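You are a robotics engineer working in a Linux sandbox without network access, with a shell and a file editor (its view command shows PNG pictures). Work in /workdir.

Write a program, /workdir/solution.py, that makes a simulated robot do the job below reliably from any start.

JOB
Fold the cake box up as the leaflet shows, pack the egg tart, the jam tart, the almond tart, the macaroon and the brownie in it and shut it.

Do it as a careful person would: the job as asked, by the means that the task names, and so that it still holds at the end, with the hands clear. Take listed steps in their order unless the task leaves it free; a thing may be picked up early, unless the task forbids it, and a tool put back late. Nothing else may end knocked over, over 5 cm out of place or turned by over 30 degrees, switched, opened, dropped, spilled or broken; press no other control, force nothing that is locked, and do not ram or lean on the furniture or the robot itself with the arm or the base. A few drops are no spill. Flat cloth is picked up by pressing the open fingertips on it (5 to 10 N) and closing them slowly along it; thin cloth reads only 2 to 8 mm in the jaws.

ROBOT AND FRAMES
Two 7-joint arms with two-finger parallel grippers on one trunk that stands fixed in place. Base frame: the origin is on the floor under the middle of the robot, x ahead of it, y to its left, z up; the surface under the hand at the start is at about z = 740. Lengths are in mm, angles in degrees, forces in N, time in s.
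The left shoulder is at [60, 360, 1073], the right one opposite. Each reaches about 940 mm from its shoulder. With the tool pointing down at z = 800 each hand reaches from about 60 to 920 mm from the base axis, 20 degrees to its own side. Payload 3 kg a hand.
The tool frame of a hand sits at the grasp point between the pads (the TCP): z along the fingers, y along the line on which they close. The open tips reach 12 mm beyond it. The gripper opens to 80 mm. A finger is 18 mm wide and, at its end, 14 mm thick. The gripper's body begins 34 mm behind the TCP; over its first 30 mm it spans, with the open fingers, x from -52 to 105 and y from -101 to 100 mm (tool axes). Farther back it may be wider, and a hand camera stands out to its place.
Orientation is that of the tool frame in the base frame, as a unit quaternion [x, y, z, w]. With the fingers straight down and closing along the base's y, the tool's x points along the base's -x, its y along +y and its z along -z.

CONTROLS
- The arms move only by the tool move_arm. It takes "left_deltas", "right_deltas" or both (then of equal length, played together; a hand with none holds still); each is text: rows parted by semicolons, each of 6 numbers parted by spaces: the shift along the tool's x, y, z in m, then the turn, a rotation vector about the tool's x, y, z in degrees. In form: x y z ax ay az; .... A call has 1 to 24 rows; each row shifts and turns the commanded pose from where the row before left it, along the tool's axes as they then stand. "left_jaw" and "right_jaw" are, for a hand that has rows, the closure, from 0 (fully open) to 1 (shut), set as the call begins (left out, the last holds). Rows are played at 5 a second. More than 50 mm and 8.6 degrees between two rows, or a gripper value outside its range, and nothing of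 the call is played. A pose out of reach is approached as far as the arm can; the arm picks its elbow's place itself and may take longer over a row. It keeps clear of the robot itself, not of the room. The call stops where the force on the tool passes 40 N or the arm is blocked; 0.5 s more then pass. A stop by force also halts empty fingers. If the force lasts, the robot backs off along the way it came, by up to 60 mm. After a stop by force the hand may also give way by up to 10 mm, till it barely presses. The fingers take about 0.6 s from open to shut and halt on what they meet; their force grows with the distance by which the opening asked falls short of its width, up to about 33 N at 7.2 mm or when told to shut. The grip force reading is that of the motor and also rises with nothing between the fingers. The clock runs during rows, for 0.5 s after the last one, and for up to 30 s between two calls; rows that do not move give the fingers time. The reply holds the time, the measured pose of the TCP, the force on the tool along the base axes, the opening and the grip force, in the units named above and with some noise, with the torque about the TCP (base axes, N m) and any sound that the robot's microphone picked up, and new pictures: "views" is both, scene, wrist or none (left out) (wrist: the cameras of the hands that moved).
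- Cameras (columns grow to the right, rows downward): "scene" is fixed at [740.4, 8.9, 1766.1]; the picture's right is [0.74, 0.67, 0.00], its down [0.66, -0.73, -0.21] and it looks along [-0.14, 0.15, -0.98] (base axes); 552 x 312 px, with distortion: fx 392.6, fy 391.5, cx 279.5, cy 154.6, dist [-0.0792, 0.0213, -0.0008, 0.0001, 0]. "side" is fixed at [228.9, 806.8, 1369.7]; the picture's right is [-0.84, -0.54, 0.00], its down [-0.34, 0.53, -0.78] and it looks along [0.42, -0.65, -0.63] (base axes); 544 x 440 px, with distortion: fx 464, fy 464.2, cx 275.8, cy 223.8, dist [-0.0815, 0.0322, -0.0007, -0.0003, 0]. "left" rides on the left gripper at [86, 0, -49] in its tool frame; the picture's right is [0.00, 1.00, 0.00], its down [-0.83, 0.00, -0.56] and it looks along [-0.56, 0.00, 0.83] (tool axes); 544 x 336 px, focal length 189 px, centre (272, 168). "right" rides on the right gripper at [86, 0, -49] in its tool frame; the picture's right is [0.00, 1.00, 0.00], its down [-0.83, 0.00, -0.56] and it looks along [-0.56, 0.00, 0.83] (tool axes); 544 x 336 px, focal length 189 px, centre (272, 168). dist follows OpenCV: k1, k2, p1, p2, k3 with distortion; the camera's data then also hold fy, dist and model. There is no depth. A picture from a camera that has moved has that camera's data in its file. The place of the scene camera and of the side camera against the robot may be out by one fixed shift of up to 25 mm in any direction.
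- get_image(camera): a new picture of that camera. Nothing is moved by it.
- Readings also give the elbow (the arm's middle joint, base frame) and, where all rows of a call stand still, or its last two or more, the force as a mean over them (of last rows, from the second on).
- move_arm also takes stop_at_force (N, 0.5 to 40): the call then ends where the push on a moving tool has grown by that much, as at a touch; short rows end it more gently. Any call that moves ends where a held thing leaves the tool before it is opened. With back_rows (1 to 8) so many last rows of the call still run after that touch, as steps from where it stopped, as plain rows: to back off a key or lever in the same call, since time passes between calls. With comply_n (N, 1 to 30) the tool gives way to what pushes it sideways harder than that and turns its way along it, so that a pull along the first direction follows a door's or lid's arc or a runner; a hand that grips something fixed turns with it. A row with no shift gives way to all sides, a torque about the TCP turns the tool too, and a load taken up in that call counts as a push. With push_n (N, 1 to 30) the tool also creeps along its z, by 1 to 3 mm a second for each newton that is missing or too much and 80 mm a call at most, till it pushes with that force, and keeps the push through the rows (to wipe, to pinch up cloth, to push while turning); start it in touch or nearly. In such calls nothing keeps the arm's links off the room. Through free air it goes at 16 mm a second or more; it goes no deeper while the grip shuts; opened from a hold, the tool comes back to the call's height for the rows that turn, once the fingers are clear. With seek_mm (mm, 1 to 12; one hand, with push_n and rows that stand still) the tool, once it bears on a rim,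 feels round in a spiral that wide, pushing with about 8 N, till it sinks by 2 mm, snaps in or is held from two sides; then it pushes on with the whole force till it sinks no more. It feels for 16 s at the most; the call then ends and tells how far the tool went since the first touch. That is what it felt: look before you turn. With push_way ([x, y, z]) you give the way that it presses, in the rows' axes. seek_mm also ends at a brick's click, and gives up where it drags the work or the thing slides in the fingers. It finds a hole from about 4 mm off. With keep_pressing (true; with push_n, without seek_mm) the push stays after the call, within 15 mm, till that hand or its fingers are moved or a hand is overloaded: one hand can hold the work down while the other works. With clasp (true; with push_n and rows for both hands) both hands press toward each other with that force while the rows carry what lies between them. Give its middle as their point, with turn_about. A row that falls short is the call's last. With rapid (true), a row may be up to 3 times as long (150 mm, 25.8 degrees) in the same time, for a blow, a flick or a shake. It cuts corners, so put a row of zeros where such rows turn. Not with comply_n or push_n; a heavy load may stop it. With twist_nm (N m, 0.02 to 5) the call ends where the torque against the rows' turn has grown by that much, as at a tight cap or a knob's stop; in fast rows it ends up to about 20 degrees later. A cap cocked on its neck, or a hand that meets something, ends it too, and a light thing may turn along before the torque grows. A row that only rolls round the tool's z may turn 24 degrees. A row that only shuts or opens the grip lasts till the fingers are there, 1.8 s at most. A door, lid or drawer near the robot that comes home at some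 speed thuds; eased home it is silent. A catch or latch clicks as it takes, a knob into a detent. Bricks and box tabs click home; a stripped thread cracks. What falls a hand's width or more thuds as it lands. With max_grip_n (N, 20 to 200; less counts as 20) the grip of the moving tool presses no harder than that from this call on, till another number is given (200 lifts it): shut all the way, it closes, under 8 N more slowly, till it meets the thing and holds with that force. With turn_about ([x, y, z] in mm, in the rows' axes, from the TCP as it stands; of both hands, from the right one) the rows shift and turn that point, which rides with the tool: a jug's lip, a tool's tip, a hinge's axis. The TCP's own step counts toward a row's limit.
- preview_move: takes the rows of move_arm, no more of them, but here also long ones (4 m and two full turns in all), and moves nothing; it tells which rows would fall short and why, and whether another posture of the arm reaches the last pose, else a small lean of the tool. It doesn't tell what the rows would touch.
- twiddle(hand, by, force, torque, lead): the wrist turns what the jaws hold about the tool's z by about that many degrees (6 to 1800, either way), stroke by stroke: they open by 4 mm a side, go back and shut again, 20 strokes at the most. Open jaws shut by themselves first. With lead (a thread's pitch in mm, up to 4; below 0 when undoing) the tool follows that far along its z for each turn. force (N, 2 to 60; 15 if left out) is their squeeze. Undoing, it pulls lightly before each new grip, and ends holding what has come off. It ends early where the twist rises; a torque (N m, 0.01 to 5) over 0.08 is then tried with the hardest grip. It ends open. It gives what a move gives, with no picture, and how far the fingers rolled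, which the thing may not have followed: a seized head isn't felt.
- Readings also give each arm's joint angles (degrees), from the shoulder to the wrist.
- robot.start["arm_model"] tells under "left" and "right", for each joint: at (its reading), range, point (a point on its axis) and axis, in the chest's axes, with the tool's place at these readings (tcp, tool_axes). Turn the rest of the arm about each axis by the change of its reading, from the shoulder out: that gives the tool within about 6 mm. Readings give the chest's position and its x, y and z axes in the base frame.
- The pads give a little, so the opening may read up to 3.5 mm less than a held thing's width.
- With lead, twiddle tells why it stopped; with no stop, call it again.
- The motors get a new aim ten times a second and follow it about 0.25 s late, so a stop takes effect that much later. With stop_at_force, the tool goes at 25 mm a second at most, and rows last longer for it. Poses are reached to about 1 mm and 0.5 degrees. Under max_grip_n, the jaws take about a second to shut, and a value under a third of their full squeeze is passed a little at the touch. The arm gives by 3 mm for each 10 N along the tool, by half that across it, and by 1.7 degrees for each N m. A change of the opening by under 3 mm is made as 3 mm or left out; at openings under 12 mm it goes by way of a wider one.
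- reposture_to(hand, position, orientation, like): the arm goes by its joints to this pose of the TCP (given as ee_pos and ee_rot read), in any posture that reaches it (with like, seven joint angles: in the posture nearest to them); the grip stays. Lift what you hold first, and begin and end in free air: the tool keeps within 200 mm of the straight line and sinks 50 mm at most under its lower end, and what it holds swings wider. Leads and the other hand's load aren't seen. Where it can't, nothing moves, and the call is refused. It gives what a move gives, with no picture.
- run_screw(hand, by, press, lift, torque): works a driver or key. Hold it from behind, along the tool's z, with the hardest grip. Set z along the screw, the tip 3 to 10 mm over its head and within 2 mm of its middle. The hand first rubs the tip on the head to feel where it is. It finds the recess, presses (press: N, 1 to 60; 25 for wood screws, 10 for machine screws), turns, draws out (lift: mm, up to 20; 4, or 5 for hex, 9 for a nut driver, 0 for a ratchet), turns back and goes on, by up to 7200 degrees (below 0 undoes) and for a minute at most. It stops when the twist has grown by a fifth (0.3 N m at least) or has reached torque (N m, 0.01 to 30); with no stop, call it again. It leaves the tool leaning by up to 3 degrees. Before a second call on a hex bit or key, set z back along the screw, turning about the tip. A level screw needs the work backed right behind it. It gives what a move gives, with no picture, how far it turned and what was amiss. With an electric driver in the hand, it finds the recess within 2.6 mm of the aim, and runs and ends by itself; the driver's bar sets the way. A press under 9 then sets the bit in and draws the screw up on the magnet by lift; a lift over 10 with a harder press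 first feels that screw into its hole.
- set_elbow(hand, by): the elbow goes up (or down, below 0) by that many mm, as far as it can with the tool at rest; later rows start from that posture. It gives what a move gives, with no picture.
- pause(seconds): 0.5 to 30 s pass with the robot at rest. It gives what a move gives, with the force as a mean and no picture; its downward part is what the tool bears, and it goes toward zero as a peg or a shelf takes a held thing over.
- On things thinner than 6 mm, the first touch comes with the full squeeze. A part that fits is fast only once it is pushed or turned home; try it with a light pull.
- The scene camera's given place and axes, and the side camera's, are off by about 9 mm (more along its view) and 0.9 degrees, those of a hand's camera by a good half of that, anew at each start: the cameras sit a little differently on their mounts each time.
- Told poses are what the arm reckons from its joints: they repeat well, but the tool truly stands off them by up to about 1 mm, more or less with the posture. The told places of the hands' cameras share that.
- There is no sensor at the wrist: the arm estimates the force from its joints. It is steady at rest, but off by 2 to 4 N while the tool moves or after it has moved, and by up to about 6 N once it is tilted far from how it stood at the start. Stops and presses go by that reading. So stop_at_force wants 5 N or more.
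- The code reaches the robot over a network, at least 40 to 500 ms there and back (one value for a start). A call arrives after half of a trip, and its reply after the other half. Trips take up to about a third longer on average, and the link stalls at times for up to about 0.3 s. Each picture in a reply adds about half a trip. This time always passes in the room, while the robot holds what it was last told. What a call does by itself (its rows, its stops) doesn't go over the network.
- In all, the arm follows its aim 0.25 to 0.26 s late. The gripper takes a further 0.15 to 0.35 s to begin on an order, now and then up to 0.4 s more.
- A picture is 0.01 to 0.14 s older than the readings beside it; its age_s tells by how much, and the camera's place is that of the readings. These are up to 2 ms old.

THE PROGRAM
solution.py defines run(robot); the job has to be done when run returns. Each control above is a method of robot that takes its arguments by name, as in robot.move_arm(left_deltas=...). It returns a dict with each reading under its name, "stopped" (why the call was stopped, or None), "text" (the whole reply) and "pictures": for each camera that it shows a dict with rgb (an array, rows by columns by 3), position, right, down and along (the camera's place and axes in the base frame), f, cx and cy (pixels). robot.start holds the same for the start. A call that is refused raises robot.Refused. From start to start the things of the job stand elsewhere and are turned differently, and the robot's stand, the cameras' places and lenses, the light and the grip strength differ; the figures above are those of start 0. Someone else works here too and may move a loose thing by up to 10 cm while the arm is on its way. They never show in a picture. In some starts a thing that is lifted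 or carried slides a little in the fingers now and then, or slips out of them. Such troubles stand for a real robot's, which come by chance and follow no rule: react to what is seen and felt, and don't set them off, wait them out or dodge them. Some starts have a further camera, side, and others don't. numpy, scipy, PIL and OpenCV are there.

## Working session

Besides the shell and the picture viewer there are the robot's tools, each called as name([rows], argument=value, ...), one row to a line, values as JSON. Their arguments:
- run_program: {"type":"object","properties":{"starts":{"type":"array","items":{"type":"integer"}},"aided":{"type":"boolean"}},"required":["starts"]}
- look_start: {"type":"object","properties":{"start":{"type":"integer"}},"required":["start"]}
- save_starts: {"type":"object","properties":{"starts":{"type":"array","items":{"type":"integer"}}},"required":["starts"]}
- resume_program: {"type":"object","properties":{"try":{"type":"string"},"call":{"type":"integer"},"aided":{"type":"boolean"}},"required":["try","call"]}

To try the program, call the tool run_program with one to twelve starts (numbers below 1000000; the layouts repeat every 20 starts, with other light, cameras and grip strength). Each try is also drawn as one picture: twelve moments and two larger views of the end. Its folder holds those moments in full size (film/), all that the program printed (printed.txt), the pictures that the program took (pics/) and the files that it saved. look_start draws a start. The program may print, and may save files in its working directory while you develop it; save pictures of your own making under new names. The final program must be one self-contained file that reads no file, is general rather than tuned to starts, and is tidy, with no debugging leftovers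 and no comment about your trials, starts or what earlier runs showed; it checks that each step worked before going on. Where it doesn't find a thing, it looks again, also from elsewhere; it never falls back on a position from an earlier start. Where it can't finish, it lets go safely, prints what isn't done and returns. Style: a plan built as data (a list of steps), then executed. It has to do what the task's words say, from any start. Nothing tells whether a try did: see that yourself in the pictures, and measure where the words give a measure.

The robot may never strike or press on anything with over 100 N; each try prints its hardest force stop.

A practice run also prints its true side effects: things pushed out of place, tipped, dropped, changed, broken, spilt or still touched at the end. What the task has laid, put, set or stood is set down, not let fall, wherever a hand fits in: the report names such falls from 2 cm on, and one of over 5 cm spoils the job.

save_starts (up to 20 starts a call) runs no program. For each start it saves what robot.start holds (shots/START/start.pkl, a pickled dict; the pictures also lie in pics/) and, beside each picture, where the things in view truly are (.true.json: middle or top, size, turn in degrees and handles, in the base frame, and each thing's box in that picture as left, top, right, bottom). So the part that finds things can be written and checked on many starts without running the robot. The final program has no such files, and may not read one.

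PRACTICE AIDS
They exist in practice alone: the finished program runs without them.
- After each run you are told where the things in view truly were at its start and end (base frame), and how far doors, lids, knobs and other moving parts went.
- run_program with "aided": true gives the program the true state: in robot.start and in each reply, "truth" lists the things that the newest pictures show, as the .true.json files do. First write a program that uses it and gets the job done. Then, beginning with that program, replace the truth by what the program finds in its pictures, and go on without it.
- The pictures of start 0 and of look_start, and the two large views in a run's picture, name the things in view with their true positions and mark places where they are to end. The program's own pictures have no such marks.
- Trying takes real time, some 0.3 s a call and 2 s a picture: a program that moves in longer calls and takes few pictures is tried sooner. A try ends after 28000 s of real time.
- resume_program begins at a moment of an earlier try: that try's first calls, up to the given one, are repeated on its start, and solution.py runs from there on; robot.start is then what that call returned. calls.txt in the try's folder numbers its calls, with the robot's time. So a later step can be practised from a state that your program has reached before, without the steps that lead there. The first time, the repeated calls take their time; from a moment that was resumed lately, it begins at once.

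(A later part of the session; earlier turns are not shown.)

```bash
cd /workdir && ls runs | tail -8 && wc -l src/*.py && cat src/a_head.py src/b_model.py
```

```text
058_start10
059_start10
060_start1
060_start11
060_start12
060_start2
060_start3
060_start5
   52 src/a_head.py
  276 src/b_model.py
  138 src/c_scene.py
   98 src/d_arms.py
  106 src/e_poses.py
  730 src/f_job.py
   52 src/g_plan.py
 1452 total
"""Fold the cake box, pack the five pastries in it and shut it.

Lengths are in mm, angles in degrees, forces in N. The box frame lies on the table under the
middle of the base: x across the box (the left side is at -x), y toward the lid, z up.
"""
from collections import namedtuple
from contextlib import suppress
from functools import partial
from itertools import combinations, product

import cv2
import numpy as np
from scipy.spatial.transform import Rotation

X, Y, Z = np.eye(3)
TABLE = 740.0
Pose = namedtuple("Pose", "p R")


class Trouble(Exception):
    """A step did not work."""


# ---------------------------------------------------------------- geometry

def sin(angle):
    return np.sin(np.radians(angle))


def cos(angle):
    return np.cos(np.radians(angle))


def vec(*values):
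    return np.array(values, float)


def unit(v):
    return v / np.maximum(np.linalg.norm(v, axis=-1, keepdims=True), 1e-9)


def heading(angle):
    return vec(cos(angle), sin(angle), 0)


def turn(axis, angle):
    return cv2.Rodrigues(np.radians(angle) * unit(axis))[0]


def wrap(angle, period=360):
    return (angle + period / 2) % period - period / 2


# ---------------------------------------------------------------- the box as hinged panels

HALF_CARD = 1.5


def mirrored(outline):
    flipped = [(-x, y) for x, y in outline]
    return flipped[1::-1] + flipped[:1:-1]


SIDE = [(86.5, 88.2), (86.5, -88.2), (134.5, -88.2), (134.5, 88.2)]
FRONT_EAR = [(132.5, -88.2), (90, -88.2), (90, -147.8), (122.5, -147.8), (132.5, -128)]
BACK_EAR = [(90, 88.2), (132.5, 88.2), (132.5, 123.5), (122.5, 143.4), (90, 143.4)]
WING = [(82.1, 306), (82.1, 146), (90, 147.5), (99.3, 154), (106.3, 162), (114.6, 175),
        (122.1, 190.5), (122.1, 290)]

# name: (parent, convex outline on the flat blank, counter-clockwise, beginning with the hinge)
PANELS = {
    "base": (None, [(-86.5, -91.6), (86.5, -91.6), (86.5, 91.7), (-86.5, 91.7)]),
    "left side": ("base", mirrored(SIDE)),
    "right side": ("base", SIDE),
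    "left front ear": ("left side", mirrored(FRONT_EAR)),
    "right front ear": ("right side", FRONT_EAR),
    "left back ear": ("left side", mirrored(BACK_EAR)),
    "right back ear": ("right side", BACK_EAR),
    "front wall": ("base", [(88, -91.6), (-88, -91.6), (-88, -139.5), (88, -139.5)]),
    "wall top": ("front wall", [(84, -139.5), (-84, -139.5), (-84, -146.3), (84, -146.3)]),
    "inner wall": ("wall top", [(83.6, -146.3), (-83.6, -146.3), (-80.8, -192.3), (80.8, -192.3)]),
    "back wall": ("base", [(-86.2, 91.7), (86.2, 91.7), (86.2, 139.7), (-86.2, 139.7)]),
    "lid": ("back wall", [(-82.1, 139.7), (82.1, 139.7), (82.1, 312), (-82.1, 312)]),
    "left lid wing": ("lid", mirrored(WING)),
    "right lid wing": ("lid", WING),
    "lid flap": ("lid", [(-77.7, 312), (77.7, 312), (65.9, 352.1), (-65.9, 352.1)]),
}
HINGES = list(PANELS)[1:]


class Panel:
    """A panel's outline as half-planes and as a row of sample points."""

    def __init__(self, name):
        self.parent, outline = PANELS[name]
        corners = np.c_[np.array(outline, float), np.zeros(len(outline))]
        sides = np.roll(corners, -1, axis=0) - corners
        self.pivot, self.axis = corners[0], unit(sides[0])
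        self.normals = unit(np.cross(sides, Z))
        self.offsets = np.sum(self.normals * corners, axis=1)
        counts = (np.linalg.norm(sides, axis=1) // 5).astype(int)
        index = np.repeat(np.arange(len(corners)), counts)
        share = np.concatenate([(np.arange(n) + 1) / (n + 1) for n in counts])
        self.points = corners[index] + share[:, None] * sides[index]
        self.outward = self.normals[index]
        self.cut = np.full(len(index), self.parent is not None) & (index > 0)
        for parent, other in PANELS.values():
            if parent == name:
                a, b = vec(*other[0], 0), vec(*other[1], 0)
                self.cut &= np.linalg.norm(np.cross(self.points - a, unit(b - a)), axis=1) > 0.5


MODEL = {name: Panel(name) for name in PANELS}


def frame_of(state):
    return Pose(vec(state["x"], state["y"], state["z"]), turn(Z, state["yaw"]))


def panel_frames(state):
    """For each panel, the pose that takes points of the flat blank to the base frame."""
    frame = frame_of(state)
    frames = {"base": Pose(frame.p + HALF_CARD * Z, frame.R)}
    for name in HINGES:
        panel = MODEL[name]
        p, R = frames[panel.parent]
        fold = turn(panel.axis, state[name])
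        frames[name] = Pose(p + R @ (panel.pivot - fold @ panel.pivot), R @ fold)
    return frames


def first_card(frames, eye, points, skip):
    """How far the sight line to each point runs before it meets card; the point lies at 1."""
    nearest = np.full(len(points), np.inf)
    for name, (p, R) in frames.items():
        if name != skip:
            start, way = (eye - p) @ R, (points - eye) @ R
            reach = -start[2] / np.where(np.abs(way[:, 2]) < 1e-9, 1e-9, way[:, 2])
            spot = start + reach[:, None] * way
            inside = np.all(spot @ MODEL[name].normals.T < MODEL[name].offsets + 1, axis=1)
            nearest = np.where(inside & (reach > 0), np.minimum(nearest, reach), nearest)
    return nearest


# ---------------------------------------------------------------- pictures

MOUNT = {hand: [f"{hand} camera {i}" for i in range(6)] for hand in ("left", "right")}


def lookup(image, pixels):
    flat = pixels.reshape(-1, 2).astype(np.float32)
    padded = np.resize(flat, (len(flat) // 1000 + 1, 1000, 2))
    values = cv2.remap(image, padded, None, cv2.INTER_LINEAR, borderMode=cv2.BORDER_REPLICATE)
    values = values.reshape(-1, *image.shape[2:])[:len(flat)]
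    return values.reshape(pixels.shape[:-1] + image.shape[2:])


class View:
    """A hand camera's picture. The state holds the correction of the camera's mount."""

    def __init__(self, hand, picture, tool, opening):
        self.hand, self.tool, self.opening = hand, tool, opening
        self.rgb = np.asarray(picture["rgb"], np.float32)
        self.pale = self.rgb @ np.float32([0, 0.25, 0.75]) + 12
        self.golden = np.maximum(self.rgb @ np.float32([0.7, 0.5, -0.9]), 0) + 25
        self.dark = 4000 / (self.rgb @ np.float32([0.6, 0.4, 0]) + 12)
        self.told = Pose(vec(*picture["position"]),
                         np.array([picture[k] for k in ("right", "down", "along")], float).T)
        self.focal, self.centre = picture["f"], vec(picture["cx"], picture["cy"]) - 0.5

    def camera(self, state):
        mount = vec(*(state[key] for key in MOUNT[self.hand]))
        return Pose(self.told.p + self.told.R @ mount[:3],
                    self.told.R @ cv2.Rodrigues(np.radians(mount[3:]))[0])

    def project(self, state, points):
        p, R = self.camera(state)
        local = (points - p) @ R
        return local[..., :2] / np.maximum(local[..., 2:], 1) * self.focal + self.centre

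    def shows(self, state, points):
        """Which points fall into the picture and are not behind the hand's own fingers."""
        u, v = np.moveaxis(self.project(state, points), -1, 0)
        rows, columns = self.pale.shape
        seen = (u > 5) & (u < columns - 6) & (v > 5) & (v < rows - 24)
        eye = (self.camera(state).p - self.tool.p) @ self.tool.R
        way = (points - self.tool.p) @ self.tool.R - eye
        for level in (-11, 11):
            reach = (level - eye[0]) / np.minimum(way[..., 0], -1e-6)
            aside = np.abs(eye[1] + reach * way[..., 1]) - self.opening / 2
            depth = eye[2] + reach * way[..., 2]
            seen &= ~((reach < 1) & (depth < 17) & (aside > -5) & (aside < 32))
        return seen


# A shape is a function of a state and a view. It gives the points at which an image of that view
# should fall along the normals; locate tells where these points lie for another state.
Edges = namedtuple("Edges", "image locate pixels normals")


def edges_in(state, view, image, locate, along, across):
    points = locate(state)
    pixels = view.project(state, points)
    normals = unit(view.project(state, points + along) - pixels)[:, ::-1] * (1, -1)
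    side = np.sum(normals * (view.project(state, points + across) - pixels), axis=1)
    return Edges(image, locate, pixels, normals * np.sign(side)[:, None])


def card(names, outline_only=False):
    """The shape of these panels: their outline against the table, and their brown cut edges."""
    def shape(state, view):
        frames, eye = panel_frames(state), view.camera(state).p
        flats, alongs, acrosses = {}, [], []
        for name in names:
            panel, (p, R) = MODEL[name], frames[name]
            face = np.repeat([1.0, -1.0], len(panel.points))[:, None]
            flat = np.tile(panel.points, (2, 1)) + face * HALF_CARD * Z
            points, outward = p + flat @ R.T, np.tile(panel.outward, (2, 1)) @ R.T
            along, sight = np.cross(R[:, 2], outward), unit(points - eye)
            facing = -np.sum(sight * face * R[:, 2], axis=1)
            cut_in_view = np.tile(panel.cut, 2) & (np.sum(sight * outward, axis=1) < -0.35)
            across = unit(np.cross(along, sight))
            darker = np.where(cut_in_view[:, None], -face * R[:, 2], outward)
            across *= np.sign(np.sum(across * darker, axis=1))[:, None]
            probes = np.concatenate([points + k * across for k in (0, 2.5, 5, -3)])
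            here, near, far, behind = first_card(frames, eye, probes, name).reshape(4, -1)
            keep = (facing > 0.12) & np.isinf(near) & np.isinf(far)
            if not outline_only:
                keep |= cut_in_view & ((facing > 0.08) | np.isfinite(behind))
            keep &= (here > 0.985) & view.shows(state, points)
            flats[name] = flat[keep]
            alongs.append(along[keep])
            acrosses.append(across[keep])

        def locate(trial):
            moved = panel_frames(trial)
            return np.vstack([moved[name].p + flats[name] @ moved[name].R.T for name in names])
        return edges_in(state, view, view.pale, locate, np.vstack(alongs), np.vstack(acrosses))
    return shape


def rigid_edges(state, view, image, points, outward):
    """The level edges of a rigid thing, given in its own frame."""
    p, R = frame_of(state)
    keep = view.shows(state, p + points @ R.T)

    def locate(trial):
        return frame_of(trial).p + points[keep] @ frame_of(trial).R.T
    across = outward[keep] @ R.T
    return edges_in(state, view, image, locate, np.cross(Z, across), across)


def find_steps(edges, span):
    """Along each normal: the offset of the likeliest fall in the image, and its relative size."""
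    offsets = np.arange(-span - 1.5, span + 1.51, 0.5)
    spots = edges.pixels[:, None] + offsets[None, :, None] * edges.normals[:, None]
    tangent = (edges.normals[:, ::-1] * (1, -1))[:, None]
    profile = sum(lookup(edges.image, spots + k * tangent) for k in np.linspace(-3.5, 3.5, 6))
    fall, level = profile[:, :-4] - profile[:, 4:], profile[:, :-4] + profile[:, 4:]
    offsets = offsets[2:-2]
    peak = (fall[:, 1:-1] >= fall[:, :-2]) & (fall[:, 1:-1] > fall[:, 2:])
    merit = (2 * fall / level)[:, 1:-1] * peak
    best = 1 + np.argmax(merit * np.exp(-0.5 * (offsets[1:-1] / span) ** 2), axis=1)
    rows = np.arange(len(spots))
    a, b, c = (fall[rows, best + k] for k in (-1, 0, 1))
    shift = np.clip(0.5 * (a - c) / np.minimum(a - 2 * b + c, -1e-6), -0.5, 0.5)
    return offsets[best] + 0.5 * shift, merit[rows, best - 1]


def search_place(state, view, shape, span, yaw_span):
    """Shift and turn the thing in the state to where its edges best match the picture."""
    edges = shape(state, view)
    slope = np.dstack(np.gradient(cv2.GaussianBlur(np.log(edges.image), (0, 0), 3))[::-1])
    centre, best = frame_of(state).p, (-np.inf, 0, 0, 0)
    stride = 1 + len(edges.pixels) // 160
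    points, normals = edges.locate(state)[::stride] - centre, edges.normals[::stride]
    grid = np.arange(-span, span + 1, 6.0)
    shifts = np.stack(np.meshgrid(grid, grid, [0.0]), axis=-1).reshape(-1, 1, 3)
    for yaw in np.arange(-yaw_span, yaw_span + 1, 2.5):
        moved = centre + points @ turn(Z, yaw).T + shifts
        turned = normals @ turn(Z, yaw)[:2, :2]
        fall = -np.sum(lookup(slope, view.project(state, moved)) * turned, axis=-1)
        merit = np.sum(np.clip(fall, -0.012, 0.035) * view.shows(state, moved), axis=1)
        best = max(best, (merit.max(), *shifts[merit.argmax(), 0, :2], yaw))
    for key, change in zip(("x", "y", "yaw"), best[1:]):
        state[key] += change


def search_values(state, views, shape, ranges, span=1.5):
    """Set these entries of the state to the values at which the shape best matches."""
    def merit(values):
        trial, total = {**state, **dict(zip(ranges, values))}, 0
        for view in views:
            offset, size = find_steps(shape(trial, view), span)
            total += np.sum(np.minimum(size, 0.4) * np.exp(-(offset / span) ** 2) - 0.08)
        return total
    state.update(zip(ranges, max(product(*ranges.values()), key=merit)))


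def fit(state, views, shape, free, spans=(8, 4, 2, 2)):
    """Refine the free entries of the state (name: expected error) on the shape's edges."""
    keys, spread = list(free), vec(*free.values())
    prior = vec(*(state[key] for key in keys))
    for span in spans:
        edges = [shape(state, view) for view in views]
        offset, size = np.hstack([find_steps(each, span) for each in edges])

        def misses(values):
            trial = {**state, **dict(zip(keys, values))}
            return np.hstack([np.sum((view.project(trial, e.locate(trial)) - e.pixels) * e.normals, 1)
                              for view, e in zip(views, edges)]) - offset

        values = vec(*(state[key] for key in keys))
        miss, trust = misses(values), np.clip((size - 0.04) / 0.12, 0, 1)
        jacobian = np.array([misses(values + d) - miss for d in 0.01 * np.eye(len(keys))]).T / 0.01
        step = np.zeros(len(keys))
        for scale in span * vec(1, 0.6, 0.4, 0.3, 0.25, 0.25):
            weight = trust / (1 + ((miss + jacobian @ step) / scale) ** 2) ** 2
            step = -np.linalg.solve(jacobian.T * weight @ jacobian + np.diag(spread ** -2),
                                    jacobian.T * weight @ miss + (values - prior) / spread ** 2)
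        state.update(zip(keys, values + step))


def agreement(state, views, shape, least=20):
    """The share of the shape's expected edge points that the pictures show."""
    offset, size = np.hstack([find_steps(shape(state, view), 2) for view in views])
    return np.sum((np.abs(offset) < 1.3) & (size > 0.06)) / max(len(size), least)
```

```bash
cd /workdir && cat src/c_scene.py src/d_arms.py
```

```text
# ---------------------------------------------------------------- the table, the slots, the lid, the pastries

def table_edge(state, view):
    along = np.arange(-300.0, 301, 8)[:, None] * Y
    return rigid_edges(state, view, view.golden, along, np.tile(-X, (len(along), 1)))


def find_table_edge(state, views):
    """The base x of the table's near edge."""
    edge = {**state, "yaw": 0.0}
    ranges = {"x": np.arange(250, state["x"] - 60, 5.0), "yaw": (-4, -2, 0, 2, 4)}
    search_values(edge, views, table_edge, ranges, span=5)
    fit(edge, views, table_edge, {"x": 10, "yaw": 2})
    if agreement(edge, views, table_edge) < 0.6:
        raise Trouble("the table's edge is not to be seen")
    return edge["x"]


def slots_open(state, view):
    """Whether the view shows the base's two slots as dark bars, with no tabs in them."""
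    p, R = frame_of(state)
    grid = np.stack(np.meshgrid(np.arange(36, 61, 3.0), np.arange(-90, -69, 1.0), [3.0]), axis=-1)
    profiles = [lookup(view.pale, view.project(state, p + grid * (side, 1, 1) @ R.T)).mean(axis=(1, 2))
                for side in (-1, 1)]
    return any(profile[:10].min() < 0.7 * profile[-4:].mean() for profile in profiles)


def lid_elevation(state, views):
    """The lid's angle at which its print looks alike in two views; 0 if it is not over the box."""
    flat = np.stack(np.meshgrid(np.arange(-66, 67, 1.5), np.arange(160, 300, 1.5), -HALF_CARD), -1)

    def match(elevation):
        p, R = panel_frames({**state, "back wall": 88, "lid": elevation - 88})["lid"]
        patches = [lookup(view.pale, view.project(state, p + flat[:, :, 0] @ R.T)) for view in views]
        details = [cv2.GaussianBlur(each, (0, 0), 1.2) - cv2.GaussianBlur(each, (0, 0), 5)
                   for each in patches]
        return np.corrcoef([each.ravel() for each in details])[0, 1]
    best = max(np.arange(120.0, 186), key=match)
    return best if match(best) > 0.4 else 0.0


# A tint is log(red / green) and log(red / blue); a pastry has one at its middle and one around it.
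# The slot is its place in the box, with the heading of the hand's camera that leaves the fingers room.
Pastry = namedtuple("Pastry", "width height grip tints slot")
PASTRIES = {
    "egg tart": Pastry(55, 21, 49.5, ((0.27, 1.25), (0.3, 1.3)), (-43, 5, 160)),
    "jam tart": Pastry(55, 21, 49.5, ((1.2, 1.25), (1.15, 1.25)), (40, 14, 203)),
    "almond tart": Pastry(55, 21, 49.5, ((0.14, 0.45), (0.42, 1.15)), (-6, 53, 278)),
    "macaroon": Pastry(45, 18, 43, ((0.17, 0.62), (0.18, 0.65)), (-28, -49, 248)),
    "brownie": Pastry(42, 22, 39.5, ((0.27, 0.42), (0.27, 0.42)), (32, -44, 240)),
}
BOARD = TABLE + 10
CIRCLE = np.array([heading(angle) for angle in range(0, 360, 10)])


def outline(name):
    """The shape of a pastry whose foot is in the state: its rim, or the brownie's silhouette."""
    width, height = PASTRIES[name][:2]

    def rim(state, view):
        return rigid_edges(state, view, view.golden, width / 2 * CIRCLE + height * Z, CIRCLE)

    def block(state, view):
        p, R = frame_of(state)
        outward = np.repeat(CIRCLE[::9], 9, axis=0)
        along = np.tile(np.linspace(-15, 15, 9), 4)[:, None] * np.cross(Z, outward)
        far_side = outward @ R.T @ (view.camera(state).p - p) < width / 2
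        points = (width / 2 - 1) * outward + along + np.outer(np.where(far_side, height - 1, 1), Z)
        return rigid_edges(state, view, view.dark, points, outward)
    return block if name == "brownie" else rim


def ring(state, view, image, centres, radius):
    return lookup(image, view.project(state, centres[:, None] + radius * CIRCLE[::2]))


def colour_match(state, view, name, feet):
    """How well the colours above each foot point suit the pastry, from 0 to 1.

    Glare can make one tart look like another, so the other tarts' colours count by half.
    """
    width, height = PASTRIES[name][:2]
    logs, tops = np.log(view.rgb + 10), feet + height * Z
    rings = [ring(state, view, logs[..., :1] - logs[..., 1:], tops, share * width)
             for share in (0.15, 0.35)]

    def suits(tints):
        misses = [(seen - tint) / (0.12 + 0.25 * tint[0], 0.2 + 0.2 * tint[1])
                  for seen, tint in zip(rings, tints)]
        return np.sqrt(np.exp(-0.5 * np.sum(np.square(misses), axis=-1)).mean(axis=-1).prod(axis=0))
    match = np.max([suits(each.tints) * (1 if other == name else 0.5)
                    for other, each in PASTRIES.items() if each.width == width], axis=0)
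    if name == "brownie":
        darkness = np.median(ring(state, view, view.dark, tops, 0.25 * width), axis=1)
        match *= np.clip(np.log(darkness / np.median(view.dark)) / 0.3 - 0.4, 0, 1)
    return match


def likeness(state, view, name, feet):
    """The colour match, weighed by how well a thing of that size stands out all round."""
    width, height = PASTRIES[name][:2]
    image, shares, level = ((view.dark, (0.4, 0.9), height / 2) if name == "brownie"
                            else (view.golden, (0.45, 0.48, 0.6), height))
    *inside, outside = (ring(state, view, image, feet + level * Z, share * width) for share in shares)
    contrast = np.log(np.max(inside, axis=0) / outside)
    contrast = np.clip(np.percentile(contrast, 25, axis=1) / 0.2, 0, 1)
    return contrast * colour_match(state, view, name, feet)


def candidates(state, view, name, around, span):
    """The likeliest places of the pastry within span of the point around, as scores and states."""
    grid = np.arange(-span, span + 1, 3.0)
    feet = around + np.stack(np.meshgrid(grid, grid, [0.0]), axis=-1).reshape(-1, 3)
    feet = feet[view.shows(state, feet + 20 * Z)]
    merit, shape, found = likeness(state, view, name, feet), outline(name), []
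    while len(found) < 4 and np.max(merit, initial=0) > 0.2:
        foot = feet[merit.argmax()]
        pastry = {**state, "x": foot[0], "y": foot[1], "z": foot[2], "yaw": 0.0}
        if name == "brownie":
            near = np.arange(-9, 10, 4.5)
            search_values(pastry, [view], shape, {"x": foot[0] + near, "y": foot[1] + near,
                                                  "yaw": np.arange(0, 90, 11.25)}, span=4)
        fit(pastry, [view], shape, {"x": 8, "y": 8, "z": 1, "yaw": 10}, (6, 4, 3, 2))
        suits = likeness(state, view, name, frame_of(pastry).p[None])[0]
        found.append((suits * agreement(pastry, [view], shape) ** 2, pastry))
        merit[np.linalg.norm(feet - foot, axis=1) < 25] = 0
    return found


def find_pastries(state, view, names, around, span, taken=()):
    """Those of the named pastries that the view shows, as states; no two share a place."""
    options = [[(0.17, None), *candidates(state, view, name, around, span)] for name in names]
    for choice in sorted(product(*options), key=lambda each: -np.prod([score for score, _ in each])):
        found = {name: pastry for name, (_, pastry) in zip(names, choice) if pastry}
        feet = [vec(pastry["x"], pastry["y"], pastry["z"]) for pastry in found.values()]
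        if all(np.linalg.norm(a - b) > 46 for a, b in (*combinations(feet, 2), *product(feet, taken))):
            return found

# ---------------------------------------------------------------- the arms

TIP, FINGER, PAD = 12.2, 14.0, 17.8  # tips beyond the TCP, a finger's thickness, a pad's height
SIDE_OF = {"left": 1, "right": -1}
SHOULDER = {hand: vec(60, 360 * side, TABLE) for hand, side in SIDE_OF.items()}


def attitude(camera, toward=X, lean=0):
    """The tool pointing down with its camera to one side, the wrist leaning toward another."""
    z = -(sin(lean) * toward + cos(lean) * Z)
    x = unit(camera - z * (camera @ z))
    return np.stack([x, np.cross(z, x), z], axis=1)


def tips_at(point, R):
    return Pose(point - TIP * R[:, 2], R)


def shifted(pose, by):
    return Pose(pose.p + by, pose.R)


def drawn_back(pose, distance):
    return shifted(pose, -distance * pose.R[:, 2])


def swung(pose, pivot, axis, angle):
    R = turn(axis, angle)
    return Pose(pivot + R @ (pose.p - pivot), R @ pose.R)


def swing_and_twist(hand, R):
    """The tool's lean as a rotation vector, and its turn within the range that the wrist has."""
    swing = unit(np.cross(-Z, R[:, 2])) * np.degrees(np.arccos(np.clip(-R[2, 2], -1, 1)))
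    x = Rotation.from_rotvec(-swing, degrees=True).apply(R[:, 0])
    middle = -45 * SIDE_OF[hand]
    return np.r_[swing, middle + wrap(np.degrees(np.arctan2(-x[1], -x[0])) - middle)]


def between(hand, start, end, step, swivel):
    """Evenly spaced poses from start to end, at most step mm and swivel degrees apart."""
    a, b = swing_and_twist(hand, start.R), swing_and_twist(hand, end.R)
    count = max(np.linalg.norm(end.p - start.p) / step, np.linalg.norm(b - a) / swivel, 1)
    poses = []
    for share in np.linspace(0, 1, int(np.ceil(count - 1e-6)) + 1)[1:]:
        angles = a + share * (b - a)
        R = Rotation.from_rotvec(angles[:3], degrees=True).as_matrix() @ turn(Z, angles[3])
        poses.append(Pose(start.p + share * (end.p - start.p), R @ attitude(-X)))
    return poses


def row(start, end):
    rotation = Rotation.from_matrix(start.R.T @ end.R).as_rotvec(degrees=True)
    return " ".join(f"{v:.6f}" for v in (*(start.R.T @ (end.p - start.p) / 1000), *rotation))


class Arms:
    """Moves the hands through poses in the base frame and keeps track of what they were told."""

    def __init__(self, robot):
        self.robot, self.reply, self.clicks = robot, robot.start, 0
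        self.aim = {hand: self.measured(hand) for hand in SIDE_OF}

    def measured(self, hand):
        return Pose(vec(*self.reply[f"{hand}_ee_pos"]),
                    Rotation.from_quat(self.reply[f"{hand}_ee_rot"]).as_matrix())

    def opening(self, hand):
        return self.reply[f"{hand}_opening"]

    def push(self, hand):
        return self.reply[f"{hand}_contact_force"][2]

    def view(self, hand):
        picture = self.robot.get_image(camera=hand)["pictures"][hand]
        return View(hand, picture, self.measured(hand), self.opening(hand))

    def move(self, hand, poses, opening=None, step=35, swivel=7):
        jaw = {} if opening is None else {f"{hand}_jaw": float(np.clip(1 - opening / 80, 0, 1))}
        interruptions = 0
        while poses:
            poses = [pose for start, end in zip([self.aim[hand], *poses], poses)
                     for pose in between(hand, start, end, step, swivel)]
            played, poses = poses[:24], poses[24:]
            rows = "; ".join(map(row, [self.aim[hand], *played], played))
            self.reply = self.robot.move_arm(**{f"{hand}_deltas": rows}, **jaw)
            self.clicks += self.reply["text"].partition("heard:")[2].count("click")
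            stopped, short = self.reply["stopped"], "out of reach" in self.reply["text"]
            self.aim[hand] = self.measured(hand) if stopped or short else played[-1]
            if stopped and "held thing" in stopped and interruptions < 4:
                # Soft food sets this stop off too; a picture later tells whether it is still held.
                here, interruptions = self.aim[hand], interruptions + 1
                gaps = [np.linalg.norm(p - here.p) + 100 * np.linalg.norm(R - here.R) for p, R in played]
                poses = played[int(np.argmin(gaps)):] + poses
            elif stopped or short:
                raise Trouble(f"the {hand} arm stopped: {stopped or 'out of reach'}")
```

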